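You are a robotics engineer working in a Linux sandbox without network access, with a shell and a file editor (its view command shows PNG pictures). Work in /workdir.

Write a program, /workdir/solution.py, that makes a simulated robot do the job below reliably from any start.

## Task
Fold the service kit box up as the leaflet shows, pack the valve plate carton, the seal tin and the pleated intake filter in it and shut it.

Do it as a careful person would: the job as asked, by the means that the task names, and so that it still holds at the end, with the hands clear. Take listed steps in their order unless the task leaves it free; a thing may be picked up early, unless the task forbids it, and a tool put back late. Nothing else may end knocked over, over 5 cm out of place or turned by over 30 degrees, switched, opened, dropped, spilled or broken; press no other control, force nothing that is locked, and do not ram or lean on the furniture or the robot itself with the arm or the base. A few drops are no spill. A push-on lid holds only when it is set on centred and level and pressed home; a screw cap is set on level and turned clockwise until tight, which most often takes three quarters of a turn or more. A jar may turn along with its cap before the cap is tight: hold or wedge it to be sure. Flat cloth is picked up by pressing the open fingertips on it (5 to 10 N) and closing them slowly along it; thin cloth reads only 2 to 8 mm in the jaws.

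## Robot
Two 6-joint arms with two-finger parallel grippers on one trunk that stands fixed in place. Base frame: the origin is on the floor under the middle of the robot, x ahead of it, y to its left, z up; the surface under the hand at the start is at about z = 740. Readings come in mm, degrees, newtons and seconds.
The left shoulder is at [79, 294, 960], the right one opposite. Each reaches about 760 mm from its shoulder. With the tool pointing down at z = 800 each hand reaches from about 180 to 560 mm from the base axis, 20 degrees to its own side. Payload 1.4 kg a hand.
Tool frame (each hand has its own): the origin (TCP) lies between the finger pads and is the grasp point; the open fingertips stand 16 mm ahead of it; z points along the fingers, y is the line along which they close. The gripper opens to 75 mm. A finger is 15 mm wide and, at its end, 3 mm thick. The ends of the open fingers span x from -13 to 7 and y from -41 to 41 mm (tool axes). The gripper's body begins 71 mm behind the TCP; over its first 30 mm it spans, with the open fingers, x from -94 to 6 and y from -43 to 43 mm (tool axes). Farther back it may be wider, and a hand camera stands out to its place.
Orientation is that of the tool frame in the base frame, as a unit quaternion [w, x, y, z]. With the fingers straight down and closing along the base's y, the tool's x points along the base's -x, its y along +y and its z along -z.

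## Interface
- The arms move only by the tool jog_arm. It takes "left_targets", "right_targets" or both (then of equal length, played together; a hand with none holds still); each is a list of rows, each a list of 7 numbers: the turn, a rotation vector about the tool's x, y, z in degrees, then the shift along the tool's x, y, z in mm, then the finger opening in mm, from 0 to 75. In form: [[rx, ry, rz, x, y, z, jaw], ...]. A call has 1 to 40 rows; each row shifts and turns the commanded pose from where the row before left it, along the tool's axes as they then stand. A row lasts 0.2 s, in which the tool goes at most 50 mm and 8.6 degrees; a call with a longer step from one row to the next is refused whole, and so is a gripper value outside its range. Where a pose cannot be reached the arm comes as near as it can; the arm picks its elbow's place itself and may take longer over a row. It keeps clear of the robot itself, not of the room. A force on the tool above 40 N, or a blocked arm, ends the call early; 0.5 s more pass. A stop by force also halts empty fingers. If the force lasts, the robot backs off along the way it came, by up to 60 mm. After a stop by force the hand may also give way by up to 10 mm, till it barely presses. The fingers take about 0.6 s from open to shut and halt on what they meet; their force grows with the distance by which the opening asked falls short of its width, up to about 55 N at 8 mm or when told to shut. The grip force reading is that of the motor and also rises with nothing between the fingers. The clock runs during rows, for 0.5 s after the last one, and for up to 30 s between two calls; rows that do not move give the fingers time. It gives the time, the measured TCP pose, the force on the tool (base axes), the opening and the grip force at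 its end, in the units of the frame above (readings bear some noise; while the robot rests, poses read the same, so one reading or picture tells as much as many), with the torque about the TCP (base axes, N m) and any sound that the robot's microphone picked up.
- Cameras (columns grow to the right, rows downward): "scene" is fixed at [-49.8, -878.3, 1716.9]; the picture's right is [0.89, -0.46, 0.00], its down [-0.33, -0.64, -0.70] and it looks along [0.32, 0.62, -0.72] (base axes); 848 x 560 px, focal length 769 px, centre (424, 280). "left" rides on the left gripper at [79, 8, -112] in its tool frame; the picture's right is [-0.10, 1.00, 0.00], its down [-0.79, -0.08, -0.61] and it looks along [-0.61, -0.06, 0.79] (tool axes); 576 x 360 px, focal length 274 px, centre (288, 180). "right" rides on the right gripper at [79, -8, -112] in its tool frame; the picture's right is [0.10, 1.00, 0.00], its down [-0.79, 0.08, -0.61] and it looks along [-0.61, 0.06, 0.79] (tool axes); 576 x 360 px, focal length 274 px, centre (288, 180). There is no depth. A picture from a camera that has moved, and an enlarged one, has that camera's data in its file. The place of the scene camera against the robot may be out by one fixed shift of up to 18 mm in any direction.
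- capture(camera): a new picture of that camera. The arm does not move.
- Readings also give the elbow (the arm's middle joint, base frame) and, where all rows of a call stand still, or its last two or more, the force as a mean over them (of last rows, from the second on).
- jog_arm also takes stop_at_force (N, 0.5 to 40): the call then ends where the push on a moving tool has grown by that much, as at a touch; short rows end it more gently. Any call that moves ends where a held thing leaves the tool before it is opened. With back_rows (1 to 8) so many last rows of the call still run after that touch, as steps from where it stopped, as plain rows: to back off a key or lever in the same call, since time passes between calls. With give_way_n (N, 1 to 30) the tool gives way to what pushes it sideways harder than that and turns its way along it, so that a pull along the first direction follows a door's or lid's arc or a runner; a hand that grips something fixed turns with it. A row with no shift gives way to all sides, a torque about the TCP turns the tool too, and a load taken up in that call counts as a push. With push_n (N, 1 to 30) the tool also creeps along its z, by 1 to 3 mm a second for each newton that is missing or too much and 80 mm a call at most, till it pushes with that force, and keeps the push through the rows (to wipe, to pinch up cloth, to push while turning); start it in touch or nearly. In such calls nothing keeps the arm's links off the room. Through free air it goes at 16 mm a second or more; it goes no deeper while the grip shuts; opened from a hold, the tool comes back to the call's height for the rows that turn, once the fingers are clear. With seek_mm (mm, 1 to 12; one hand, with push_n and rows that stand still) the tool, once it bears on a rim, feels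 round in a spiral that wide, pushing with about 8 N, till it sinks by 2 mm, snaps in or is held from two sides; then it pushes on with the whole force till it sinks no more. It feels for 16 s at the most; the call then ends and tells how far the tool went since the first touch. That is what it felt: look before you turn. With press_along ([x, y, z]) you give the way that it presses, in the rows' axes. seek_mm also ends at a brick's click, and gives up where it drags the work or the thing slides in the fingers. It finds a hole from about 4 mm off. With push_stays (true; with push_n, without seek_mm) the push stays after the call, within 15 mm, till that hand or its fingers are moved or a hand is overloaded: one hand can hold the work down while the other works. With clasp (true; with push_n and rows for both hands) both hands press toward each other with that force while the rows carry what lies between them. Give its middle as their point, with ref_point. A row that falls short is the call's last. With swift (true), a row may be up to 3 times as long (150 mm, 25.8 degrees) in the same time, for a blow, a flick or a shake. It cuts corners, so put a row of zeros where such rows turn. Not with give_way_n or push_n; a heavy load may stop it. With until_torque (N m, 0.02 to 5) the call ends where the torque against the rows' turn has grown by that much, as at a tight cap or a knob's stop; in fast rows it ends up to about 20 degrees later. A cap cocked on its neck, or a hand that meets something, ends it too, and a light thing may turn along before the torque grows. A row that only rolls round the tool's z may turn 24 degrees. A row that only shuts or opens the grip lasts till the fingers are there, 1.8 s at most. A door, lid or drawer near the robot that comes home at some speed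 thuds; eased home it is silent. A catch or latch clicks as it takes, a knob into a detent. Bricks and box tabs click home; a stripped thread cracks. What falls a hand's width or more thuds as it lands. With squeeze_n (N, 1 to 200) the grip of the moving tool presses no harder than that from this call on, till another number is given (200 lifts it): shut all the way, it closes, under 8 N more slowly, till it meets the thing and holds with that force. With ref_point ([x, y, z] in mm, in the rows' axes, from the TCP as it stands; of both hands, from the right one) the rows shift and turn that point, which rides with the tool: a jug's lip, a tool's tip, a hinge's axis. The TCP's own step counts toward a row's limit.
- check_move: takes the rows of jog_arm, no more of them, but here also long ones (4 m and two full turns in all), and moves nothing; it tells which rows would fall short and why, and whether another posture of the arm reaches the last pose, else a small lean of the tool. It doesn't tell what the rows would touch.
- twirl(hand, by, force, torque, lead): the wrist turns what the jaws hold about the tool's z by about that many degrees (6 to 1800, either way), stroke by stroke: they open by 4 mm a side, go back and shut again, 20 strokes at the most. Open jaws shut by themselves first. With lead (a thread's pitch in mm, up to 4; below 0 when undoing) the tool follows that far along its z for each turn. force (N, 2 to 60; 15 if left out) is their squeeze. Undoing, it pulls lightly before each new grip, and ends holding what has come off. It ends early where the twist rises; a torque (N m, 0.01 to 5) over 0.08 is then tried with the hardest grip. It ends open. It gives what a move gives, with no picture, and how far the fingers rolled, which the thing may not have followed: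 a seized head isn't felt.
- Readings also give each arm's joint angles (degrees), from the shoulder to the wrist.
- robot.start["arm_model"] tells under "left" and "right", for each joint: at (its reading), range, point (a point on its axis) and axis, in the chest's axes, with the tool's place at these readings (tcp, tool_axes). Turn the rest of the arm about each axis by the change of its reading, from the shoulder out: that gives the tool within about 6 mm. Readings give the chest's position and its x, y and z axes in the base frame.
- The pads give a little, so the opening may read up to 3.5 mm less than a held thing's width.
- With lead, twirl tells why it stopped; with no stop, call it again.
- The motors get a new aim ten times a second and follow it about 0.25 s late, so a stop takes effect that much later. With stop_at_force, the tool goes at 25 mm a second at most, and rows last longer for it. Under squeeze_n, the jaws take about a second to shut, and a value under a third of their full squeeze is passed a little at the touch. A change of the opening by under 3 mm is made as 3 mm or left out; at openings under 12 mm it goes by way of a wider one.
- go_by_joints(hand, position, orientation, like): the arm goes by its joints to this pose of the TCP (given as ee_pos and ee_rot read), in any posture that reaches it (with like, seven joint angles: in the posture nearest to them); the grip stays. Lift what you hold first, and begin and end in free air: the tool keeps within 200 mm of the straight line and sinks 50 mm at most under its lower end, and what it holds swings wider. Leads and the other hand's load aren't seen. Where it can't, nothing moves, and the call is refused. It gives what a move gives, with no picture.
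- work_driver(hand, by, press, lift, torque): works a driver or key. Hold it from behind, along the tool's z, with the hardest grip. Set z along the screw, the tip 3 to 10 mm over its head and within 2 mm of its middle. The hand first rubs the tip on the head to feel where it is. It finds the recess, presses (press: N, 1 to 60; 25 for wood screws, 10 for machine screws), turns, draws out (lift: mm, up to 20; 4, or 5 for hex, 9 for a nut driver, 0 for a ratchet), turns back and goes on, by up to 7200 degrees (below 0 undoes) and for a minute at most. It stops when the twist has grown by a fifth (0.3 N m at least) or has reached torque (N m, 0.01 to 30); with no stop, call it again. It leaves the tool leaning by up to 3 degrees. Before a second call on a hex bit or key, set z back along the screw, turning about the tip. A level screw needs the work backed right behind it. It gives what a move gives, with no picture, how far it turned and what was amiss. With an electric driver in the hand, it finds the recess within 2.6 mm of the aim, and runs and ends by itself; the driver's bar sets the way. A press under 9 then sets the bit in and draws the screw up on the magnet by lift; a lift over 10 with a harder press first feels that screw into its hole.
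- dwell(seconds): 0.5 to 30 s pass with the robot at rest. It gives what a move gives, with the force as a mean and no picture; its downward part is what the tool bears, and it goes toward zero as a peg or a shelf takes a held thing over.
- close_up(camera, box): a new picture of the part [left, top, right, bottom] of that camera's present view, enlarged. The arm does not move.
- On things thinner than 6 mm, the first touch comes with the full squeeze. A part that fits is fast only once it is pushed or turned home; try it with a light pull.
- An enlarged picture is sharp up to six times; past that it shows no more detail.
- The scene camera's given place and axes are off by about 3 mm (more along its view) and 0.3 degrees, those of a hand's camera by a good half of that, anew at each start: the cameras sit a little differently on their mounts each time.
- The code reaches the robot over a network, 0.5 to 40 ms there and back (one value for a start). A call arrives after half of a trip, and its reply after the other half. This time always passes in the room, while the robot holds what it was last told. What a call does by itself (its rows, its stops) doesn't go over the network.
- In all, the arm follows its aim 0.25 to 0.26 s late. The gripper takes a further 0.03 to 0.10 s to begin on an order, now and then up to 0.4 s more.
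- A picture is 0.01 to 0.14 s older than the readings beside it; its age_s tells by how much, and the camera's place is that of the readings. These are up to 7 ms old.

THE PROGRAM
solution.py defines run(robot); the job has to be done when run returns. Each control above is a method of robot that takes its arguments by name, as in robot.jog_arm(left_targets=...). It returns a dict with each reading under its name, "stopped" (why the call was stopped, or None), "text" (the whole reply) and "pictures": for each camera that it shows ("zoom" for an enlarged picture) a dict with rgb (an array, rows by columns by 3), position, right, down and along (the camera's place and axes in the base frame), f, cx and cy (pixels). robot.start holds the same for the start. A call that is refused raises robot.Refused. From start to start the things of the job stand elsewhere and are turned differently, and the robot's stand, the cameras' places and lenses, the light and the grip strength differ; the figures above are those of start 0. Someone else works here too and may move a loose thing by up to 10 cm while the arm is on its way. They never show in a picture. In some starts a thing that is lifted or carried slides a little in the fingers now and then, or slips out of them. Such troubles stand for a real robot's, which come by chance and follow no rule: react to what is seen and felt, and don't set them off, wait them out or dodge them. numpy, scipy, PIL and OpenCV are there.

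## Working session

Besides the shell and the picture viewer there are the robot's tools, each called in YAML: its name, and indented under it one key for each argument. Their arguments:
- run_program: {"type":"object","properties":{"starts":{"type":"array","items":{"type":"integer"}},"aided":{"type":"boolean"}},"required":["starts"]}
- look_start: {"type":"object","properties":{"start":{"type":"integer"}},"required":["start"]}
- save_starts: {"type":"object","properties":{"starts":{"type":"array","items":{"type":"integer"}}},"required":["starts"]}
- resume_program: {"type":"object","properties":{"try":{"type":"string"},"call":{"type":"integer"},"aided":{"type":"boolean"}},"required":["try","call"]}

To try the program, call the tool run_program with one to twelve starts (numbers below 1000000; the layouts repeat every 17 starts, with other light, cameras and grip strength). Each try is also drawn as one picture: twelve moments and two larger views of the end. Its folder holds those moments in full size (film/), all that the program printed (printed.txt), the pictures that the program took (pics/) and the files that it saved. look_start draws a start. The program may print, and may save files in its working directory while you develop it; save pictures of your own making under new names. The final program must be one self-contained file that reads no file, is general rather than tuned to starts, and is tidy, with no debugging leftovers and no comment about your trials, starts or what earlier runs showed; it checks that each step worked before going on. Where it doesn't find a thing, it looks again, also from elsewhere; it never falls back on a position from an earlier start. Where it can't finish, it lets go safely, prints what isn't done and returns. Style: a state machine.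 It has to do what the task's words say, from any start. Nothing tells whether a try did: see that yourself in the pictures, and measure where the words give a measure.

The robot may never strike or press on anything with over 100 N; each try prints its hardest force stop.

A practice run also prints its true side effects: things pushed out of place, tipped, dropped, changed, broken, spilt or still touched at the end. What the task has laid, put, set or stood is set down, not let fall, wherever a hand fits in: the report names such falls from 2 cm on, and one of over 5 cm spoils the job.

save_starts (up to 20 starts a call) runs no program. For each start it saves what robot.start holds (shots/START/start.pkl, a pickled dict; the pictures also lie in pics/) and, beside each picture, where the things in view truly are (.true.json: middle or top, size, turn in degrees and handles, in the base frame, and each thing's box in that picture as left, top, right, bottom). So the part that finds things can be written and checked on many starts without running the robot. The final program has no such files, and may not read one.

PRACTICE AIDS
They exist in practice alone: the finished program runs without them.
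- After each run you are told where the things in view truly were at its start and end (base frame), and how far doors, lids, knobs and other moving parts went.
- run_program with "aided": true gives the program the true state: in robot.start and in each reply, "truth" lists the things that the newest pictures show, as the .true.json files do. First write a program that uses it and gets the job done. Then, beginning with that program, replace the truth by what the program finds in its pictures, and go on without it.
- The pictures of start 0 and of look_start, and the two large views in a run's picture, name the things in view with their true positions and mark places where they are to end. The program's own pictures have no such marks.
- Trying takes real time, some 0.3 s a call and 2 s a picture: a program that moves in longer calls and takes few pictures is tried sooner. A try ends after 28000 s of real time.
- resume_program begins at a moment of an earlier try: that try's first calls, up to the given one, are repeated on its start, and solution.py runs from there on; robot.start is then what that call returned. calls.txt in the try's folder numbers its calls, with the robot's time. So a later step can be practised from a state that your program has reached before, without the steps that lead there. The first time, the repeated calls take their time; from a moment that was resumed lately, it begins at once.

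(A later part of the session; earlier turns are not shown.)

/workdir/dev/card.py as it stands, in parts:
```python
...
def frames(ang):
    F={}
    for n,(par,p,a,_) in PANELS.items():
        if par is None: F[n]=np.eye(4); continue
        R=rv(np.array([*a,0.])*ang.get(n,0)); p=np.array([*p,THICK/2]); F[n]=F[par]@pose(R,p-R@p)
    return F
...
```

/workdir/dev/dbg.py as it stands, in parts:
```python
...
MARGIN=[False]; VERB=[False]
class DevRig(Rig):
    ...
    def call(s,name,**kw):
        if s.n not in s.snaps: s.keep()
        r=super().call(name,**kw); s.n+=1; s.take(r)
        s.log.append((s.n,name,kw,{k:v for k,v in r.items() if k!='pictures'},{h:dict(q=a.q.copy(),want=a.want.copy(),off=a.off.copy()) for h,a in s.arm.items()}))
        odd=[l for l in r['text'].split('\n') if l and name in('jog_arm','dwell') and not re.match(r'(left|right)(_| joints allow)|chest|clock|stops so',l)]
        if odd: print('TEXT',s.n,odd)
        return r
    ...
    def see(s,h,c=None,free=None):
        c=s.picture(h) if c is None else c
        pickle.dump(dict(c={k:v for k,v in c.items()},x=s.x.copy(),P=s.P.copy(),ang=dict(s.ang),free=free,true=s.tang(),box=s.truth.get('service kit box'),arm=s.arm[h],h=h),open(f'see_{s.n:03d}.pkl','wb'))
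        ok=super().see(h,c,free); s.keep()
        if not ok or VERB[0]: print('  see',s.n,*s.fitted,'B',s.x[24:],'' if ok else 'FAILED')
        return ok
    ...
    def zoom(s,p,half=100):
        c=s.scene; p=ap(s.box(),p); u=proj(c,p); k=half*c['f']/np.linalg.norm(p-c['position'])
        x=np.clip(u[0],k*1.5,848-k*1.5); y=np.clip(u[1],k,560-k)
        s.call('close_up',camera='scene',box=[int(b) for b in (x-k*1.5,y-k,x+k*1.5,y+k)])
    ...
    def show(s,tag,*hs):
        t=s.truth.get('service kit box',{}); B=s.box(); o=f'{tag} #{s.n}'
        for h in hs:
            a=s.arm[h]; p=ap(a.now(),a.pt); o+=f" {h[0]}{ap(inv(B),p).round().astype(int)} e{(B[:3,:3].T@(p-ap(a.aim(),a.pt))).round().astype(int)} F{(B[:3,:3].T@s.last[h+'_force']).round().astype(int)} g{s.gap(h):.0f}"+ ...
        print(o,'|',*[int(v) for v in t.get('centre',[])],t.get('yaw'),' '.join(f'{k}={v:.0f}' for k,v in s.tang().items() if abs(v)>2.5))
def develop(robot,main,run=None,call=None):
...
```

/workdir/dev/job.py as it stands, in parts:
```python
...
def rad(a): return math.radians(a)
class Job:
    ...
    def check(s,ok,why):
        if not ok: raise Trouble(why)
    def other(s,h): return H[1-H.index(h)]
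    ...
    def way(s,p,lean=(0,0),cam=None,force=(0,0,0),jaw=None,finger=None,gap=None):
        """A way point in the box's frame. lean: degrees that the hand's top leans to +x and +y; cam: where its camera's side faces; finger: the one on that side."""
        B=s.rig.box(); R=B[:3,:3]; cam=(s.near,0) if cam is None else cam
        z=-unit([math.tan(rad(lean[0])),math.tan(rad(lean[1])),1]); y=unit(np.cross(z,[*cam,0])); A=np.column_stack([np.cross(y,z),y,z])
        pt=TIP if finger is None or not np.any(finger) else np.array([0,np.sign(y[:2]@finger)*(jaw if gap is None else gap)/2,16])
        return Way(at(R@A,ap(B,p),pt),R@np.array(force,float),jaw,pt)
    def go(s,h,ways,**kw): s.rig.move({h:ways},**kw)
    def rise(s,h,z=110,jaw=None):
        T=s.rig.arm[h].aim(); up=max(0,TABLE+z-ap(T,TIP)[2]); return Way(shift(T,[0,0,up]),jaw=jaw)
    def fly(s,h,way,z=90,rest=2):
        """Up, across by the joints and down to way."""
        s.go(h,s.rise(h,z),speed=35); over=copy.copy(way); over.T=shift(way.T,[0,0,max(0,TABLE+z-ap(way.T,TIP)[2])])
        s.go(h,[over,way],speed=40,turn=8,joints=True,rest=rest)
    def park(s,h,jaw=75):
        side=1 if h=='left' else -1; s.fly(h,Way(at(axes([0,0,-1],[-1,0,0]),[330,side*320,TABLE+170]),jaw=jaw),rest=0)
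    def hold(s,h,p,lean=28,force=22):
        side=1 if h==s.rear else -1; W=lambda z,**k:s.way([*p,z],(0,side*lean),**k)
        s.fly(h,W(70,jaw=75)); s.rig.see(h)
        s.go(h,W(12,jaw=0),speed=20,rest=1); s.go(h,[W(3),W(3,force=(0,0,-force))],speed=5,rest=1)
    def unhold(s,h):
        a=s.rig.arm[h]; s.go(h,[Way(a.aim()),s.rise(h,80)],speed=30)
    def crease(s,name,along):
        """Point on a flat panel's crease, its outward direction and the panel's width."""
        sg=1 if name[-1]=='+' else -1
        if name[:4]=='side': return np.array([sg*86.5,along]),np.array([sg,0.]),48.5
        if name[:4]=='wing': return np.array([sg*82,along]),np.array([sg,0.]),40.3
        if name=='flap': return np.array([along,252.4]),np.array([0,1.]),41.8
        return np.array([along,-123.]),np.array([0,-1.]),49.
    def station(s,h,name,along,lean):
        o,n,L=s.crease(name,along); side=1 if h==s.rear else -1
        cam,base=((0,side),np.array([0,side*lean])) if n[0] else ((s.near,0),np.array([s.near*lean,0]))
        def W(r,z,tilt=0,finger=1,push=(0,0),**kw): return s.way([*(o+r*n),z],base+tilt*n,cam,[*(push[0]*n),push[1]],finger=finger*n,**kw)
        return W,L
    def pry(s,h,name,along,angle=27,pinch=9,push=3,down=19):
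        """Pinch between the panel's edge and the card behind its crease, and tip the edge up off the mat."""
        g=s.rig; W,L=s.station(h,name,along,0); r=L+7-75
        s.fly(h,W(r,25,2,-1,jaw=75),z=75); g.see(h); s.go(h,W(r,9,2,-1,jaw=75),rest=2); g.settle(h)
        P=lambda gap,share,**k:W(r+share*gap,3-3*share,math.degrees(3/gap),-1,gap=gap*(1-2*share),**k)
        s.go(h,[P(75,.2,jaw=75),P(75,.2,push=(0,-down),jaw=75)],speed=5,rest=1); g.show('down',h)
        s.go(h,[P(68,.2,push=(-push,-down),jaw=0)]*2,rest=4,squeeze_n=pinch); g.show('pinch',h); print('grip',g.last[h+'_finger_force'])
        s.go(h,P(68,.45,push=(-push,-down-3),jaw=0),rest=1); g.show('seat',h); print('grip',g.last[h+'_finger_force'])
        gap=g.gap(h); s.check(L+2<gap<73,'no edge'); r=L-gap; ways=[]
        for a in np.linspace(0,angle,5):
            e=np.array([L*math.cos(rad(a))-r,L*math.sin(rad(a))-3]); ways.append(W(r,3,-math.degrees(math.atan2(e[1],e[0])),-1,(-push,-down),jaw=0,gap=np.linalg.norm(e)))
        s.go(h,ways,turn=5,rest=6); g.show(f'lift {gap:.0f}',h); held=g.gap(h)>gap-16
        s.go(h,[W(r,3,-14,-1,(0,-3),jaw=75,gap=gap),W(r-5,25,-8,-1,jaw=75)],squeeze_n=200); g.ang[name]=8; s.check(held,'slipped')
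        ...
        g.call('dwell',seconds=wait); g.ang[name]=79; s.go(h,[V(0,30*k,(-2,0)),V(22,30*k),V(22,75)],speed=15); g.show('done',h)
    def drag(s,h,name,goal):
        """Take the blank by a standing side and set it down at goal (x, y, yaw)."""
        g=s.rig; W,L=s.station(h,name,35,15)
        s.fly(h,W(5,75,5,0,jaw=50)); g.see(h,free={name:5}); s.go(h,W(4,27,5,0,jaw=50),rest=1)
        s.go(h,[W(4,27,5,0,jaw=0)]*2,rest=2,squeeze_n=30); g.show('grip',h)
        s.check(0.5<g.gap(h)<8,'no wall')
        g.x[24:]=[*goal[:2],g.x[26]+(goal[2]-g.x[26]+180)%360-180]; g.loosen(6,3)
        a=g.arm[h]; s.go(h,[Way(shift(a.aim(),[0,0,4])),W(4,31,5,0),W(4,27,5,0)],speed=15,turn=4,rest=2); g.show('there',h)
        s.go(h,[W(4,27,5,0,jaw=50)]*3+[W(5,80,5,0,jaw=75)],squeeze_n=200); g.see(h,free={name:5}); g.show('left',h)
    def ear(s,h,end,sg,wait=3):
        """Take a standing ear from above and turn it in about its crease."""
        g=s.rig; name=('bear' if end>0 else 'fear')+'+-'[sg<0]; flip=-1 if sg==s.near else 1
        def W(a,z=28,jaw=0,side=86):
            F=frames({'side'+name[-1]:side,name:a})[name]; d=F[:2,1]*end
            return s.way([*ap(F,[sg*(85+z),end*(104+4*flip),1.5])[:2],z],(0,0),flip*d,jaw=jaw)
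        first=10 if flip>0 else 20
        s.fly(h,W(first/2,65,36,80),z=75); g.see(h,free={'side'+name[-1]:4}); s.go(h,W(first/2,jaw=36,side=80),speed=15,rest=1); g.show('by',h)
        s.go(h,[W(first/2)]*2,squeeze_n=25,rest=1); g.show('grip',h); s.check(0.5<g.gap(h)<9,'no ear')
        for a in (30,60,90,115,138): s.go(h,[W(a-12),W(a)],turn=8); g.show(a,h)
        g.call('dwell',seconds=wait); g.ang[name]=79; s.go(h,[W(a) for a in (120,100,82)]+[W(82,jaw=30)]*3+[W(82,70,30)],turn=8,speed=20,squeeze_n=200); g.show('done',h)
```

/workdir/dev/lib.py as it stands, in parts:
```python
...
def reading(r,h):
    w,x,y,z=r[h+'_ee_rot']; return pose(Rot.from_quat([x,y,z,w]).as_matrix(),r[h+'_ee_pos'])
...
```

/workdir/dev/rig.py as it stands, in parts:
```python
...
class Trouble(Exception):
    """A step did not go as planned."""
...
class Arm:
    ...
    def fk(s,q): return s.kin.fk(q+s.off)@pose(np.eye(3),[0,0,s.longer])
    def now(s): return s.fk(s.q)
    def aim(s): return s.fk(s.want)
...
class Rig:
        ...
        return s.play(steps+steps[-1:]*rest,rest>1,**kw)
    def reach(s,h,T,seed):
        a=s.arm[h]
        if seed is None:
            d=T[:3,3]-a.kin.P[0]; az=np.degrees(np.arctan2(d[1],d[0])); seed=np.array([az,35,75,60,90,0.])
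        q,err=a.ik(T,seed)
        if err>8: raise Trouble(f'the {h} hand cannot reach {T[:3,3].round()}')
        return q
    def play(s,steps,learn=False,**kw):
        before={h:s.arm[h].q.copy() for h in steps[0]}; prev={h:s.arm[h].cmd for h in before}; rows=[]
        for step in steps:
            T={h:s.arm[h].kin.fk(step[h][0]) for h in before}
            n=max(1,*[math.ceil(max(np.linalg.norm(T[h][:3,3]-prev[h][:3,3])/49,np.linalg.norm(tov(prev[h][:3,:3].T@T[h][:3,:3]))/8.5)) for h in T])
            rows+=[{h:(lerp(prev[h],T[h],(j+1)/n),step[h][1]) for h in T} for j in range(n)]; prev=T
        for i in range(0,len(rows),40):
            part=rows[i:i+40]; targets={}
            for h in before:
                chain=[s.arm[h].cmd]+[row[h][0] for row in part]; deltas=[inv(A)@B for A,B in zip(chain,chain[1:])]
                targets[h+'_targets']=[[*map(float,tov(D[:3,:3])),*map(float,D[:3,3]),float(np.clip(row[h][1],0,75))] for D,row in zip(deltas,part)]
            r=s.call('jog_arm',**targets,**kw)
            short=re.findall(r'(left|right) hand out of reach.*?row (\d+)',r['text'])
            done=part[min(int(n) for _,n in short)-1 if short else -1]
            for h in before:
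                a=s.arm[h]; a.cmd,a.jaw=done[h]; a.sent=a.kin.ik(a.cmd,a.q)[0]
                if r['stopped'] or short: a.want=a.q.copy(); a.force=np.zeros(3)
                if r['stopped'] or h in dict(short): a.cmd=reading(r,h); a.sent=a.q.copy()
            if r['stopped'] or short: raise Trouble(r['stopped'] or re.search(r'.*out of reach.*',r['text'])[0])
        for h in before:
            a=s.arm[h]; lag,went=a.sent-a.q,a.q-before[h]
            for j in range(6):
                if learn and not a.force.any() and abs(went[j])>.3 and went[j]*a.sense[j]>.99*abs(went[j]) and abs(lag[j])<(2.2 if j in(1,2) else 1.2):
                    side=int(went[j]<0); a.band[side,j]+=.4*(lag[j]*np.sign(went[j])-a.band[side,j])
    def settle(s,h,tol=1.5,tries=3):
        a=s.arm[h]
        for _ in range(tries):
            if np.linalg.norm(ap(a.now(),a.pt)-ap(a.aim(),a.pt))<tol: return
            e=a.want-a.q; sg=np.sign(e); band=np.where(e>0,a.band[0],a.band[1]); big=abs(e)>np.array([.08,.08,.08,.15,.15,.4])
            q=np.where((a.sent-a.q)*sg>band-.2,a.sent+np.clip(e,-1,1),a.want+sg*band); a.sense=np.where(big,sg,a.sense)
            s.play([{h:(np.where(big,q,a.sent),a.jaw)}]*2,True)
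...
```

resume_program:
  try: "039_start6"
  call: 72
  aided: true

```text
start 6: the program ran to its end; ended at 166 s after 51 calls; force stops 0; side effects: kit box lid is still touched; picture: runs/041_start6/film.png
truly, at the start (base frame, mm): service kit box middle [384.0, -87.0, 741.0], turned 168.0 degrees; valve plate carton middle [414.0, -471.0, 749.0], turned 103.0 degrees; service kit box inside top [383.0, -89.0, 743.0], turned 168.0 degrees; seal tin middle [338.0, 272.0, 750.0], turned 96.0 degrees; pleated intake filter middle [457.0, 211.0, 751.0], turned 125.0 degrees; service kit box lid middle [345.0, -270.0, 741.0], turned to 0.0 degrees (shut 90.0, open 0.0); service kit box back wall middle [364.0, -181.0, 741.0], turned to -0.0 degrees (shut 90.0, open 0.0); service kit box right front ear middle [295.0, 31.0, 741.0], turned to -0.0 degrees (shut 90.0, open 0.0); service kit box right lid wing middle [247.0, -252.0, 741.0], turned to 0.0 degrees (shut 90.0, open 0.0); service kit box right back ear middle [256.0, -158.0, 741.0], turned to 0.0 degrees (shut 90.0, open 0.0); service kit box inner wall middle [414.0, 60.0, 741.0], turned to 0.0 degrees (shut 90.0, open 0.0); service kit box wall top middle [409.0, 33.0, 741.0], turned to -0.0 degrees (shut 90.0, open 0.0); service kit box lid flap middle [328.0, -354.0, 741.0], turned to 0.0 degrees (shut 90.0, open 0.0); service kit box left lid wing middle [443.0, -293.0, 741.0], turned to 0.0 degrees (shut 90.0, open 0.0); service kit box front wall middle [403.0, 7.0, 741.0], turned to -0.0 degrees (shut 90.0, open 0.0); service kit box left back ear middle [472.0, -203.0, 741.0], turned to 0.0 degrees (shut 90.0, open 0.0)
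truly, at the end (base frame, mm): service kit box middle [378.0, -42.0, 742.0], turned -179.0 degrees; valve plate carton middle [414.0, -471.0, 749.0], turned 103.0 degrees; seal tin middle [338.0, 272.0, 750.0], turned 96.0 degrees; pleated intake filter middle [457.0, 211.0, 751.0], turned 125.0 degrees; service kit box back wall middle [381.0, -138.0, 742.0], turned to -0.3 degrees (shut 90.0, open 0.0); service kit box right lid wing middle [283.0, -234.0, 742.0], turned to 0.2 degrees (shut 90.0, open 0.0); service kit box lid middle [383.0, -228.0, 741.0], turned to 0.2 degrees (shut 90.0, open 0.0); service kit box left back ear middle [472.0, -135.0, 765.0], turned to -1.2 degrees (shut 90.0, open 0.0); service kit box left lid wing middle [483.0, -229.0, 742.0], turned to 0.2 degrees (shut 90.0, open 0.0); service kit box right back ear middle [270.0, -140.0, 742.0], turned to 0.4 degrees (shut 90.0, open 0.0); service kit box lid flap middle [385.0, -314.0, 741.0], turned to 0.0 degrees (shut 90.0, open 0.0); service kit box left side middle [469.0, -40.0, 765.0], turned to 79.6 degrees (shut 90.0, open 0.0); service kit box right side middle [268.0, -45.0, 742.0], turned to 0.0 degrees (shut 90.0, open 0.0); service kit box front wall middle [376.0, 54.0, 742.0], turned to 0.1 degrees (shut 90.0, open 0.0); service kit box left front ear middle [468.0, 58.0, 765.0], turned to -1.2 degrees (shut 90.0, open 0.0); service kit box wall top middle [376.0, 81.0, 742.0], turned to 0.0 degrees (shut 90.0, open 0.0)
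truly, parts that move: service kit box lid turns from 90 (shut) to 0 (open) degrees: 0 at the start, 0 to 0.2 on the way, 0.2 at the end; service kit box back wall turns from 90 (shut) to 0 (open) degrees: -0 at the start, -0.3 to -0 on the way, -0.3 at the end; service kit box right front ear turns from 90 (shut) to 0 (open) degrees: -0 at the start, -0 to 0.1 on the way, 0.1 at the end; service kit box right lid wing turns from 90 (shut) to 0 (open) degrees: 0 at the start, 0 to 0.2 on the way, 0.2 at the end; service kit box right back ear turns from 90 (shut) to 0 (open) degrees: 0 at the start, 0 to 0.4 on the way, 0.4 at the end; service kit box inner wall turns from 90 (shut) to 0 (open) degrees: 0 at the start, 0 to 0 on the way, 0 at the end; service kit box wall top turns from 90 (shut) to 0 (open) degrees: -0 at the start, -0 to -0 on the way, 0 at the end; service kit box lid flap turns from 90 (shut) to 0 (open) degrees: 0 at the start, 0 to 0 on the way, 0 at the end
side+ push 8 tilt 5 z0 0.6: | 0 r-7 s2.1 F-9 | 1 r-7 s2.4 F-6 | 4 r-7 s2.5 F-7 | 7 r-7 s2.6 F-9 | 9 r-7 s2.6 F-9 | 12 r-8 s2.6 F-8 | 0 r-31 s20.8 F-0
side+ push 13 tilt 5 z0 1.0: | 0 r-9 s2.2 F-14 | 0 r-9 s3.0 F-10 | 3 r-10 s3.0 F-11 | 5 r-10 s3.0 F-11 | 7 r-10 s2.9 F-14 | 10 r-10 s2.8 F-11 | 12 r-11 s3.1 F-13 | 14 r-12 s2.9 F-12
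TEXT 123 ['stopped in row 8 (left hand): the arm was blocked (hand on something outside); the commanded pose is now the measured one']
TROUBLE stopped in row 8 (left hand): the arm was blocked (hand on something outside); the commanded pose is now the measured one
end #123 l[  0 149   3] e[0 0 0] F[ 3 -4  3] g0 r[131 221  25] e[ 0 -1  0] F[ 0 -1  0] g75 | 378 -42 742 -179.0 side-=80
```

```bash
cd /workdir
python - <<'EOF'
p='/workdir/dev/job.py'; s=open(p).read()
a=s.index("    def pry("); b=s.index("    def drag(")
s=s[:a]+'''    def pry(s,h,name,along,angle=25,pinch=10,push=4,down=17):
        """Pinch between the panel's edge and the card behind its crease, and tip the edge up off the mat."""
        g=s.rig; W,L=s.station(h,name,along,0); r=L+6-75
        s.fly(h,W(r,25,4,-1,jaw=75),z=75); g.see(h); s.go(h,W(r,9,4,-1,jaw=75),rest=2); g.settle(h)
        s.go(h,[W(r,3,4,-1,jaw=75),W(r+37,1,4,0,(0,-5))],speed=3,rest=1); s.go(h,W(r+37,1,4,0,(0,-10)))
        s.go(h,W(L-33,1,4,0,(-push,-down))); g.grip(h,0,pinch); o=f'{g.gap(h):.0f}'
        for _ in range(3):
            gap=g.gap(h); s.go(h,W(L-.8*gap,2.4,math.degrees(3/gap),-1,(-push,-down),gap=.6*gap),rest=2); o+=f" {g.gap(h):.0f}/{g.last[h+'_finger_force']:.0f}"
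            if g.last[h+'_finger_force']>7 and abs(g.gap(h)-gap)<1.5: break
        gap=g.gap(h); s.check(L+2<gap<73,'no edge'); r=L-gap
        for a in np.arange(0,angle+1,5):
            e=np.array([L*math.cos(rad(a))-r,L*math.sin(rad(a))-3])
            s.go(h,W(r,3,-math.degrees(math.atan2(e[1],e[0])),-1,(-push,-down),gap=np.linalg.norm(e))); held=g.gap(h)>gap-12; o+=f" |{g.gap(h):.0f}/{g.last[h+'_finger_force']:.0f}"
            if not held: break
        if held: g.call('dwell',seconds=1)
        g.show(o,h); held=g.gap(h)>gap-14
        s.go(h,[W(r,3,-12,-1,(0,-3),jaw=75,gap=gap),W(r-5,25,-6,-1,jaw=75)],squeeze_n=200); s.check(held,'slipped'); g.ang[name]=8
    def fold(s,h,name,along,hold,lean=15,start=8,wait=5):
        """Lead the raised edge up with one finger pad and press the panel over to its stop."""
        g=s.rig; W,L=s.station(h,name,along,lean); V=lambda r,z,push=(0,0),tilt=2:W(r,z,tilt,1,push,jaw=75); edge=L*math.cos(rad(start))
        s.fly(h,V(edge+10,20),z=65,rest=1)
        if hold: s.hold(s.other(h),hold)
        g.see(h,free={name:5}); s.go(h,V(edge+8,4),rest=2); g.settle(h); g.show('by',h)
        k=L/48.5; ways=[V(edge,4),V(edge,4,(-5,0))]+[V(L*math.cos(rad(a)),z*k,(-5,1)) for a,z in ((17,9),(30,18),(45,25),(60,30),(90,33))]
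        s.go(h,ways+[V(-12*k,31*k,(-5,-1)),V(-24*k,26*k,(-5,-3))],speed=6,rest=2); g.show('over',h)
        g.call('dwell',seconds=wait); g.ang[name]=79; s.go(h,[V(0,30*k,(-2,0)),V(22,30*k),V(22,75)],speed=15); g.show('done',h)
'''+s[b:]
s=s.replace("s.go(h,[W(first/2)]*2,squeeze_n=25,rest=1);","s.go(h,W(first/2,jaw=36)); g.grip(h,0,25);")
s=s.replace("s.go(h,[W(4,27,5,0,jaw=0)]*2,rest=2,squeeze_n=30);","g.grip(h,0,30);")
s=s.replace("s.go(h,[W(3),W(3,force=(0,0,-force))],speed=5,rest=1)","s.go(h,[W(3),W(3,force=(0,0,-6))],speed=4,rest=1); s.go(h,W(3,force=(0,-side*force*.2,-force)))").replace("lean=28,force=22","lean=28,force=20")
open(p,'w').write(s)
p='/workdir/dev/rig.py'; s=open(p).read()
s=s.replace("    def reach(s,h,T,seed):","""    def grip(s,h,jaw,squeeze=200):
        s.arm[h].jaw=jaw; r=s.call('jog_arm',**{h+'_targets':[[0]*6+[float(jaw)]]},squeeze_n=squeeze)
        if r['stopped']: s.arm[h].halt(r,h); raise Trouble(r['stopped'])
    def reach(s,h,T,seed):""")
s=s.replace("    def now(s):","    def halt(s,r,h): s.cmd=reading(r,h); s.sent=s.q.copy(); s.want=s.q.copy(); s.force=np.zeros(3)\n    def now(s):")
open(p,'w').write(s)
EOF
cat > solution.py <<'EOF'
import sys; sys.path.insert(0,'/workdir/dev')
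from dbg import *
def run(robot): develop(robot,main,'039',72)
def retry(j,h,f,*a):
    for i in range(4):
        try: return f(h,*a)
        except Trouble as e: print('TROUBLE',e); j.go(h,j.rise(h,40,75),squeeze_n=200)
    raise Trouble('gave up')
def main(j,g):
    retry(j,'right',j.pry,'side+',40)
    j.fold('right','side+',45,(0,-35))
    j.ear('right',1,-1); j.ear('right',1,1); g.zoom([0,0,20],140)
EOF
python dev/dry.py | cut -c1-150
```

```text
dry time 85 calls 131
```

resume_program:
  try: "039_start6"
  call: 72
  aided: true

```text
start 6: the program ran to its end; ended at 203 s after 62 calls; force stops 0; side effects: kit box is still touched; picture: runs/042_start6/film.png
truly, at the start (base frame, mm): service kit box middle [384.0, -87.0, 741.0], turned 168.0 degrees; valve plate carton middle [414.0, -471.0, 749.0], turned 103.0 degrees; service kit box inside top [383.0, -89.0, 743.0], turned 168.0 degrees; seal tin middle [338.0, 272.0, 750.0], turned 96.0 degrees; pleated intake filter middle [457.0, 211.0, 751.0], turned 125.0 degrees; service kit box lid middle [345.0, -270.0, 741.0], turned to 0.0 degrees (shut 90.0, open 0.0); service kit box back wall middle [364.0, -181.0, 741.0], turned to -0.0 degrees (shut 90.0, open 0.0); service kit box right front ear middle [295.0, 31.0, 741.0], turned to -0.0 degrees (shut 90.0, open 0.0); service kit box right lid wing middle [247.0, -252.0, 741.0], turned to 0.0 degrees (shut 90.0, open 0.0); service kit box right back ear middle [256.0, -158.0, 741.0], turned to 0.0 degrees (shut 90.0, open 0.0); service kit box inner wall middle [414.0, 60.0, 741.0], turned to 0.0 degrees (shut 90.0, open 0.0); service kit box wall top middle [409.0, 33.0, 741.0], turned to -0.0 degrees (shut 90.0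, open 0.0); service kit box lid flap middle [328.0, -354.0, 741.0], turned to 0.0 degrees (shut 90.0, open 0.0); service kit box left lid wing middle [443.0, -293.0, 741.0], turned to 0.0 degrees (shut 90.0, open 0.0); service kit box front wall middle [403.0, 7.0, 741.0], turned to -0.0 degrees (shut 90.0, open 0.0); service kit box left back ear middle [472.0, -203.0, 741.0], turned to 0.0 degrees (shut 90.0, open 0.0)
truly, at the end (base frame, mm): service kit box middle [374.0, -42.0, 741.0], turned 180.0 degrees; valve plate carton middle [414.0, -471.0, 749.0], turned 103.0 degrees; service kit box inside top [374.0, -44.0, 743.0], turned 180.0 degrees; seal tin middle [338.0, 272.0, 750.0], turned 96.0 degrees; pleated intake filter middle [457.0, 211.0, 751.0], turned 125.0 degrees; service kit box front wall middle [374.0, 53.0, 742.0], turned to 0.1 degrees (shut 90.0, open 0.0); service kit box right back ear middle [308.0, -116.0, 770.0], turned to 77.9 degrees (shut 90.0, open 0.0); service kit box wall top middle [374.0, 81.0, 742.0], turned to 0.0 degrees (shut 90.0, open 0.0); service kit box right side middle [283.0, -42.0, 765.0], turned to 78.3 degrees (shut 90.0, open 0.0); service kit box left side middle [465.0, -43.0, 765.0], turned to 79.8 degrees (shut 90.0, open 0.0); service kit box back wall middle [374.0, -138.0, 741.0], turned to 0.0 degrees (shut 90.0, open 0.0); service kit box left front ear middle [465.0, 55.0, 765.0], turned to -1.1 degrees (shut 90.0, open 0.0); service kit box inner wall middle [374.0, 108.0, 742.0], turned to 0.0 degrees (shut 90.0, open 0.0); service kit box right front ear middle [282.0, 55.0, 765.0], turned to -0.8 degrees (shut 90.0, open 0.0); service kit box left back ear middle [439.0, -117.0, 770.0], turned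 to 77.2 degrees (shut 90.0, open 0.0); service kit box right lid wing middle [274.0, -232.0, 742.0], turned to 0.2 degrees (shut 90.0, open 0.0)
truly, parts that move: service kit box lid turns from 90 (shut) to 0 (open) degrees: 0 at the start, -0.2 to 0.2 on the way, -0 at the end; service kit box back wall turns from 90 (shut) to 0 (open) degrees: -0 at the start, -0.2 to 0.2 on the way, 0 at the end; service kit box right front ear turns from 90 (shut) to 0 (open) degrees: -0 at the start, -0.9 to 0.1 on the way, -0.8 at the end; service kit box right lid wing turns from 90 (shut) to 0 (open) degrees: 0 at the start, 0 to 0.2 on the way, 0.2 at the end; service kit box right back ear turns from 90 (shut) to 0 (open) degrees: 0 at the start, -0.8 to 137.7 on the way, 77.9 at the end; service kit box inner wall turns from 90 (shut) to 0 (open) degrees: 0 at the start, 0 to 0 on the way, 0 at the end; service kit box wall top turns from 90 (shut) to 0 (open) degrees: -0 at the start, -0 to -0 on the way, 0 at the end; service kit box lid flap turns from 90 (shut) to 0 (open) degrees: 0 at the start, 0 to 0 on the way, 0 at the end
57 56/10 |56/9 |56/9 |56/8 |56/6 |53/9 |52/6 #91 r[78 42  3] e[0 2 0] F[ 9  3 18] g52 | 374 -42 741 180.0 side+=25 side-=80
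by #104 r[142  44   4] e[ 0 -1  0] F[5 3 2] g75 | 374 -42 741 180.0 side+=8 side-=80
over #105 r[62 44 26] e[ 0 -1  0] F[10  4  3] g75 | 374 -42 741 180.0 side+=134 side-=80
done #107 r[103  45  76] e[-5  0  1] F[-1  1 -3] g75 | 374 -42 741 180.0 side+=78 side-=80
by #111 r[-87 109  28] e[1 1 0] F[1 2 4] g36 | 374 -42 741 180.0 side+=78 side-=80
grip #113 r[-85 110  26] e[-1  2 -2] F[-4 -2  0] g2 | 374 -42 741 180.0 side+=78 side-=90 bear-=5
30 #114 r[-69 107  25] e[-1  4 -3] F[9 6 0] g2 | 374 -42 742 180.0 side+=78 side-=90 bear-=28
60 #115 r[-54  92  25] e[ 0  4 -3] F[ 8  5 -1] g2 | 374 -42 741 180.0 side+=78 side-=89 bear-=58
90 #116 r[-48  72  25] e[ 0  4 -3] F[-3 -1  0] g2 | 374 -42 741 180.0 side+=78 side-=90 bear-=88
115 #117 r[-52  55  25] e[ 0  4 -3] F[-6 -4 -1] g2 | 374 -42 741 180.0 side+=78 side-=90 bear-=113
138 #118 r[-61  42  25] e[ 1  3 -3] F[-9 -4  1] g2 | 374 -42 741 180.0 side+=78 side-=90 bear-=135
done #120 r[-53  76  67] e[-1  2 -3] F[ 0  0 -3] g30 | 374 -42 741 180.0 side+=78 side-=80 bear-=77
by #124 r[ 88 101  26] e[ 2  1 -2] F[ 1 -1  3] g36 | 374 -42 741 180.0 side+=78 side-=80 bear-=77
grip #126 r[ 82 100  26] e[ 0  0 -2] F[5 2 1] g2 | 374 -42 741 180.0 side+=90 side-=80 bear+=10 bear-=77
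30 #127 r[73 97 26] e[ 1  1 -2] F[5 2 2] g2 | 374 -42 741 180.0 side+=90 side-=80 bear+=28 bear-=77
60 #128 r[63 85 26] e[ 2  1 -2] F[4 5 0] g2 | 374 -42 741 180.0 side+=91 side-=80 bear+=58 bear-=77
90 #129 r[58 70 27] e[ 1  2 -1] F[5 4 2] g2 | 374 -42 741 180.0 side+=90 side-=80 bear+=88 bear-=77
115 #130 r[60 57 28] e[0 3 0] F[5 5 1] g2 | 374 -42 741 180.0 side+=90 side-=80 bear+=113 bear-=77
138 #131 r[66 47 28] e[-1  2  0] F[2 4 0] g2 | 374 -42 741 180.0 side+=91 side-=80 bear+=137 bear-=77
done #133 r[58 72 70] e[-2  0  0] F[ 1  0 -4] g30 | 374 -42 741 180.0 side+=78 side-=80 bear+=78 bear-=77
```

```bash
cd /workdir
cat >> dev/job.py <<'EOF'
    def roll(s,h):
        """Raise the front wall by the inner wall's edge, roll that over the ears and squeeze it home."""
        g=s.rig
        def W(y,z,lean,jaw,force=(0,0)): return s.way([0,y,z],(0,-lean),None,[0,*force],jaw,(0,1))
        s.fly(h,W(-190,25,28,0),z=70,rest=1); g.see(h,free={'inner':5}); s.go(h,W(-184,5,28,0),rest=2); g.settle(h); g.show('by',h)
        for w in ((-174,5,28,0),(-172,5,28,0,(3,0)),(-168,14,28,0,(3,0)),(-162,26,28,0,(3,0)),(-148,44,28,0,(3,0)),(-130,58,25,20,(3,0)),(-108,68,22,40,(3,0)),(-85,74,20,60,(3,0)),(-66,76,15,60,(3,0)),
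                  (-52,76,15,60,(3,-1)),(-41,66,12,60,(3,-2)),(-36,52,10,60,(2,-3)),(-38,38,8,45,(0,-3)),(-46,28,4,30,(0,-2)),(-54,24,2,21,(0,-1))):
            s.go(h,W(*w),speed=8); g.show(w[:2],h)
            if w[:2] in((-66,76),(-36,52)): g.zoom([0,-70,40],90)
        s.go(h,W(-63,24,0,11)); g.show('in',h); g.grip(h,0,40); g.show('pinch',h); g.zoom([0,-70,40],90)
        g.grip(h,36); g.show('open',h); s.go(h,W(-50,75,0,36)); g.show('up',h); g.zoom([0,-70,40],90)
EOF
sed -i "s/        for a in (30,60,90,115,138): s.go(h,\[W(a-12),W(a)\],turn=8); g.show(a,h)/        s.go(h,[W(a) for a in np.linspace(first,138,9)],turn=8,rest=2); g.show('over',h)/; s/s.go(h,W(first\/2,jaw=36,side=80),speed=15,rest=1); g.show('by',h)/s.go(h,W(first\/2,jaw=36,side=80),speed=15,rest=1)/; s/g.grip(h,0,25); g.show('grip',h);/g.grip(h,0,25);/" dev/job.py
cat >> dev/dbg.py <<'EOF'
def retry(j,h,f,*a,**k):
    for i in range(4):
        try: return f(h,*a,**k)
        except Trouble as e: print('TROUBLE',e); j.go(h,j.rise(h,40,75),squeeze_n=200)
    raise Trouble('gave up')
EOF
cat > solution.py <<'EOF'
import sys; sys.path.insert(0,'/workdir/dev')
from dbg import *
def run(robot): develop(robot,main,'042',134)
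def main(j,g):
    j.park('right'); j.unhold('left'); j.go('left',j.way([0,-170,90],(0,-15),jaw=36),speed=40); j.hold('right',(0,35))
    j.ear('left',-1,-1); j.ear('left',-1,1)
    retry(j,'left',j.pry,'inner',0,angle=35)
    j.roll('left')
EOF
python dev/dry.py | cut -c1-150
```

```text
TROUBLE the left hand cannot reach [281.  58. 831.]
dry time 33 calls 152
```

```bash
cd /workdir; python - <<'EOF'
p='/workdir/dev/job.py'; s=open(p).read()
a=s.index("    def ear("); b=s.index("    def roll(")
s=s[:a]+'''    def ear(s,h,end,sg,wait=4):
        """Take a standing ear from above and turn it in about its crease."""
        g=s.rig; name=('bear' if end>0 else 'fear')+'+-'[sg<0]; flip=-1 if sg==s.near else 1; first=0
        def W(a,z=29,jaw=0,side=88):
            F=lambda a:frames({'side'+name[-1]:side,name:a})[name]
            return s.way([*ap(F(a),[sg*(85+z),end*(104+4*flip),1.5])[:2],z],(0,0),flip*end*F(max(a,first))[:2,1],jaw=jaw)
        while first<40 and not g.easy(h,W(0).T): first+=5
        s.fly(h,W(0,65,44,82),z=75); g.see(h,free={'side'+name[-1]:4}); s.go(h,W(0,jaw=44,side=82),speed=15,rest=1)
        s.go(h,W(first/2,jaw=25,side=84)); g.grip(h,0,25); s.check(0.5<g.gap(h)<9,'no ear')
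        s.go(h,[W(a) for a in np.linspace(first,138,9)],turn=8,rest=2); g.show(f'over {first}',h)
        g.call('dwell',seconds=wait); g.ang[name]=78; s.go(h,[W(a) for a in (120,100,82)]+[W(82,jaw=30,side=83)]*3+[W(82,70,30,83)],turn=8,speed=20,squeeze_n=200); g.show('done',h)
'''+s[b:]
open(p,'w').write(s)
p='/workdir/dev/rig.py'; s=open(p).read()
s=s.replace("    def play(s,","""    def easy(s,h,T):
        \"\"\"Whether the arm reaches T with something to spare at every joint.\"\"\"
        try: q=s.reach(h,T,None)
        except Trouble: return False
        lim=s.arm[h].kin.lim; return min((q-lim[:,0]).min(),(lim[:,1]-q).min())>3 and q[2]>28
    def play(s,""")
open(p,'w').write(s)
EOF
python dev/dry.py | cut -c1-150
```

```text
dry time 93 calls 207
```

resume_program:
  try: "042_start6"
  call: 134
  aided: true

```text
start 6: the program ran to its end; ended at 252 s after 26 calls; force stops 0; side effects: kit box is still touched; kit box right front ear is still touched; kit box left back ear is still touched; picture: runs/043_start6/film.png
truly, at the start (base frame, mm): service kit box middle [384.0, -87.0, 741.0], turned 168.0 degrees; valve plate carton middle [414.0, -471.0, 749.0], turned 103.0 degrees; service kit box inside top [383.0, -89.0, 743.0], turned 168.0 degrees; seal tin middle [338.0, 272.0, 750.0], turned 96.0 degrees; pleated intake filter middle [457.0, 211.0, 751.0], turned 125.0 degrees; service kit box lid middle [345.0, -270.0, 741.0], turned to 0.0 degrees (shut 90.0, open 0.0); service kit box back wall middle [364.0, -181.0, 741.0], turned to -0.0 degrees (shut 90.0, open 0.0); service kit box right front ear middle [295.0, 31.0, 741.0], turned to -0.0 degrees (shut 90.0, open 0.0); service kit box right lid wing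 middle [247.0, -252.0, 741.0], turned to 0.0 degrees (shut 90.0, open 0.0); service kit box right back ear middle [256.0, -158.0, 741.0], turned to 0.0 degrees (shut 90.0, open 0.0); service kit box inner wall middle [414.0, 60.0, 741.0], turned to 0.0 degrees (shut 90.0, open 0.0); service kit box wall top middle [409.0, 33.0, 741.0], turned to -0.0 degrees (shut 90.0, open 0.0); service kit box lid flap middle [328.0, -354.0, 741.0], turned to 0.0 degrees (shut 90.0, open 0.0); service kit box left lid wing middle [443.0, -293.0, 741.0], turned to 0.0 degrees (shut 90.0, open 0.0); service kit box front wall middle [403.0, 7.0, 741.0], turned to -0.0 degrees (shut 90.0, open 0.0); service kit box left back ear middle [472.0, -203.0, 741.0], turned to 0.0 degrees (shut 90.0, open 0.0)
truly, at the end (base frame, mm): service kit box middle [381.0, -37.0, 742.0], turned 177.0 degrees; valve plate carton middle [414.0, -471.0, 749.0], turned 103.0 degrees; service kit box inside top [381.0, -39.0, 744.0], turned 177.0 degrees; seal tin middle [338.0, 272.0, 750.0], turned 96.0 degrees; pleated intake filter middle [457.0, 211.0, 751.0], turned 125.0 degrees; service kit box right front ear middle [320.0, 16.0, 767.0], turned to 127.5 degrees (shut 90.0, open 0.0); service kit box right back ear middle [318.0, -108.0, 765.0], turned to 77.8 degrees (shut 90.0, open 0.0); service kit box back wall middle [377.0, -133.0, 741.0], turned to 0.9 degrees (shut 90.0, open 0.0); service kit box right side middle [295.0, -33.0, 766.0], turned to 89.9 degrees (shut 90.0, open 0.0); service kit box left back ear middle [437.0, -112.0, 764.0], turned to 81.0 degrees (shut 90.0, open 0.0); service kit box front wall middle [386.0, 59.0, 743.0], turned to -0.0 degrees (shut 90.0, open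 0.0); service kit box wall top middle [387.0, 86.0, 744.0], turned to -0.0 degrees (shut 90.0, open 0.0); service kit box left side middle [467.0, -41.0, 766.0], turned to 92.0 degrees (shut 90.0, open 0.0); service kit box left front ear middle [441.0, 26.0, 766.0], turned to 93.4 degrees (shut 90.0, open 0.0); service kit box inner wall middle [388.0, 113.0, 744.0], turned to 0.0 degrees (shut 90.0, open 0.0); service kit box lid middle [372.0, -223.0, 742.0], turned to -0.2 degrees (shut 90.0, open 0.0)
truly, parts that move: service kit box lid turns from 90 (shut) to 0 (open) degrees: 0 at the start, -0.2 to 0.2 on the way, -0.2 at the end; service kit box back wall turns from 90 (shut) to 0 (open) degrees: -0 at the start, -0.2 to 0.9 on the way, 0.9 at the end; service kit box right front ear turns from 90 (shut) to 0 (open) degrees: -0 at the start, -1.5 to 127.5 on the way, 127.5 at the end; service kit box right lid wing turns from 90 (shut) to 0 (open) degrees: 0 at the start, 0 to 0.2 on the way, 0.2 at the end; service kit box right back ear turns from 90 (shut) to 0 (open) degrees: 0 at the start, -0.8 to 137.7 on the way, 77.8 at the end; service kit box inner wall turns from 90 (shut) to 0 (open) degrees: 0 at the start, 0 to 0 on the way, 0 at the end; service kit box wall top turns from 90 (shut) to 0 (open) degrees: -0 at the start, -0 to -0 on the way, -0 at the end; service kit box lid flap turns from 90 (shut) to 0 (open) degrees: 0 at the start, 0 to 0 on the way, 0 at the end
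over 0 #151 l[-65 -38  27] e[-4  1 -2] F[-8  6 -2] g2 | 380 -38 742 177.0 side+=78 side-=92 fear-=140 bear+=78 bear-=79
done #153 l[-60 -72  69] e[-4  2 -1] F[ 1  1 -3] g30 | 381 -37 741 177.0 side+=78 side-=92 fear-=93 bear+=78 bear-=79
  see 156 left 51 1.0 [ 0.3 -1.1 -0.6 -8.5  0.6 -1.6] {'side+': 82} B [372.8 -41.9 179.7] FAILED
TEXT 160 ['left hand out of reach, approached as far as the arm can: row 17 (row 17: the arm would meet the other arm; short by 3.0 mm and 7.0 degrees)']
TROUBLE left hand out of reach, approached as far as the arm can: row 17 (row 17: the arm would meet the other arm; short by 3.0 mm and 7.0 degrees)
end #160 l[ 59 -55  32] e[0 0 0] F[ 5 -7  2] g2 r[12 36  0] e[12  1 -3] F[ 6  3 25] g0 | 381 -37 742 177.0 side+=90 side-=92 fear+=127 fear-=93 bear+=78 bear-=81
```

```bash
cd /workdir; python - <<'EOF'
p='/workdir/dev/job.py'; s=open(p).read()
s=s.replace("""            return s.way([*ap(F(a),[sg*(85+z),end*(104+4*flip),1.5])[:2],z],(0,0),flip*end*F(max(a,first))[:2,1],jaw=jaw)""",
"""            cam=flip*end*F(max(a,first))[:2,1]
            return s.way([*ap(F(a),[sg*(85+z),end*(104+4*flip),1.5])[:2],z],cam*(12 if flip<0 else 0),cam,jaw=jaw)""")
open(p,'w').write(s)
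EOF
cat > solution.py <<'EOF'
import sys; sys.path.insert(0,'/workdir/dev')
from dbg import *
def run(robot): develop(robot,main,'042',134)
def main(j,g):
    j.hold('right',(0,150),lean=15); j.unhold('left')
    j.ear('left',-1,-1); j.ear('left',-1,1); j.unhold('right')
    retry(j,'left',j.pry,'inner',0,angle=35)
    j.hold('right',(18,25)); MARGIN[0]=True
    j.roll('left')
EOF
python dev/dry.py | cut -c1-150
```

```text
   !! 150 {'left limit': (6, array([ 47.,  21., 117.,  44.,  99., 115.]))}
   !! 151 {'left limit': (6, array([ 46.,  25., 119.,  40.,  99., 114.]))}
dry time 97 calls 210
```

resume_program:
  try: "042_start6"
  call: 134
  aided: true

```text
start 6: the program ran to its end; ended at 351 s after 98 calls; force stops 0; side effects: none; picture: runs/044_start6/film.png
truly, at the start (base frame, mm): service kit box middle [384.0, -87.0, 741.0], turned 168.0 degrees; valve plate carton middle [414.0, -471.0, 749.0], turned 103.0 degrees; service kit box inside top [383.0, -89.0, 743.0], turned 168.0 degrees; seal tin middle [338.0, 272.0, 750.0], turned 96.0 degrees; pleated intake filter middle [457.0, 211.0, 751.0], turned 125.0 degrees; service kit box lid middle [345.0, -270.0, 741.0], turned to 0.0 degrees (shut 90.0, open 0.0); service kit box back wall middle [364.0, -181.0, 741.0], turned to -0.0 degrees (shut 90.0, open 0.0); service kit box right front ear middle [295.0, 31.0, 741.0], turned to -0.0 degrees (shut 90.0, open 0.0); service kit box right lid wing middle [247.0, -252.0, 741.0], turned to 0.0 degrees (shut 90.0, open 0.0); service kit box right back ear middle [256.0, -158.0, 741.0], turned to 0.0 degrees (shut 90.0, open 0.0); service kit box inner wall middle [414.0, 60.0, 741.0], turned to 0.0 degrees (shut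 90.0, open 0.0); service kit box wall top middle [409.0, 33.0, 741.0], turned to -0.0 degrees (shut 90.0, open 0.0); service kit box lid flap middle [328.0, -354.0, 741.0], turned to 0.0 degrees (shut 90.0, open 0.0); service kit box left lid wing middle [443.0, -293.0, 741.0], turned to 0.0 degrees (shut 90.0, open 0.0); service kit box front wall middle [403.0, 7.0, 741.0], turned to -0.0 degrees (shut 90.0, open 0.0); service kit box left back ear middle [472.0, -203.0, 741.0], turned to 0.0 degrees (shut 90.0, open 0.0)
truly, at the end (base frame, mm): service kit box middle [375.0, -48.0, 742.0], turned -180.0 degrees; valve plate carton middle [414.0, -471.0, 749.0], turned 103.0 degrees; service kit box inside top [375.0, -50.0, 743.0], turned -180.0 degrees; seal tin middle [338.0, 272.0, 750.0], turned 96.0 degrees; pleated intake filter middle [457.0, 211.0, 751.0], turned 125.0 degrees; service kit box inner wall middle [375.0, 102.0, 742.0], turned to 2.8 degrees (shut 90.0, open 0.0); service kit box wall top middle [375.0, 75.0, 742.0], turned to -1.5 degrees (shut 90.0, open 0.0); service kit box front wall middle [375.0, 48.0, 742.0], turned to -0.6 degrees (shut 90.0, open 0.0); service kit box left front ear middle [437.0, 26.0, 771.0], turned to 78.7 degrees (shut 90.0, open 0.0); service kit box lid middle [376.0, -234.0, 742.0], turned to 0.1 degrees (shut 90.0, open 0.0); service kit box right front ear middle [312.0, 26.0, 771.0], turned to 79.1 degrees (shut 90.0, open 0.0); service kit box back wall middle [375.0, -144.0, 742.0], turned to 0.1 degrees (shut 90.0, open 0.0); service kit box left back ear middle [440.0, -122.0, 770.0], turned to 76.6 degrees (shut 90.0, open 0.0); service kit box right back ear middle [310.0, -122.0, 770.0], turned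 to 77.4 degrees (shut 90.0, open 0.0); service kit box left lid wing middle [476.0, -237.0, 742.0], turned to 0.2 degrees (shut 90.0, open 0.0); service kit box right lid wing middle [276.0, -237.0, 742.0], turned to 0.2 degrees (shut 90.0, open 0.0)
truly, parts that move: service kit box lid turns from 90 (shut) to 0 (open) degrees: 0 at the start, 0 to 1.9 on the way, 0.1 at the end; service kit box back wall turns from 90 (shut) to 0 (open) degrees: -0 at the start, -2.4 to 0.7 on the way, 0.1 at the end; service kit box right front ear turns from 90 (shut) to 0 (open) degrees: -0 at the start, -0.8 to 138.2 on the way, 79.1 at the end; service kit box right lid wing turns from 90 (shut) to 0 (open) degrees: 0 at the start, 0 to 0.2 on the way, 0.2 at the end; service kit box right back ear turns from 90 (shut) to 0 (open) degrees: 0 at the start, 0 to 77.9 on the way, 77.4 at the end; service kit box inner wall turns from 90 (shut) to 0 (open) degrees: 0 at the start, -0.5 to 19.3 on the way, 2.8 at the end; service kit box wall top turns from 90 (shut) to 0 (open) degrees: -0 at the start, -1.6 to 12.7 on the way, -1.5 at the end; service kit box lid flap turns from 90 (shut) to 0 (open) degrees: 0 at the start, 0 to 0 on the way, 0 at the end
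over 0 #148 l[-58 -39  27] e[ 3  0 -2] F[-9  6 -1] g2 | 374 -42 742 180.0 side+=78 side-=90 fear-=137 bear+=78 bear-=77
done #150 l[-59 -69  71] e[-4  4  1] F[ 1  0 -4] g30 | 374 -42 742 180.0 side+=78 side-=80 fear-=79 bear+=78 bear-=77
over 25 #157 l[ 63 -39  28] e[-3  6 -1] F[ 4 -4  1] g2 | 374 -42 742 180.0 side+=88 side-=80 fear+=138 fear-=79 bear+=78 bear-=77
done #159 l[ 59 -71  72] e[-5  2  2] F[ 0 -1 -4] g30 | 374 -42 742 180.0 side+=78 side-=80 fear+=80 fear-=79 bear+=78 bear-=77
58 58/7 |58/8 |58/7 |56/9 |56/8 |55/6 |52/7 |47/0 |13/0 #179 l[   2 -101   -9] e[  2  13 -12] F[ 3 -6 15] g13 | 374 -43 742 180.0 side+=78 side-=80 fear+=80 fear-=80 bear+=78 bear-=77
TROUBLE slipped
57 57/6 57/6 55/10 |55/9 |55/8 |55/7 |54/6 |52/7 |52/7 |47/10 |46/3 #203 l[   3 -108   -7] e[  3   9 -10] F[ 5 -7 15] g22 | 376 -46 742 -180.0 inner=4 side+=78 side-=80 fear+=79 fear-=79 bear+=78 bear-=77
TROUBLE slipped
  see 208 left 49 0.7 [-0.2 -0.1 -0.  -0.8  0.8  0.6] {} B [371.9 -41.7 180. ] FAILED
TROUBLE no edge
TROUBLE no edge
TROUBLE gave up
end #232 l[  -5 -148   44] e[-5  5  4] F[ 0  1 -2] g75 r[ -5 148  86] e[-5 -2  6] F[-1  0 -1] g0 | 375 -48 742 -180.0 inner=3 side+=78 side-=80 fear+=79 fear-=79 bear+=77 bear-=77
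```

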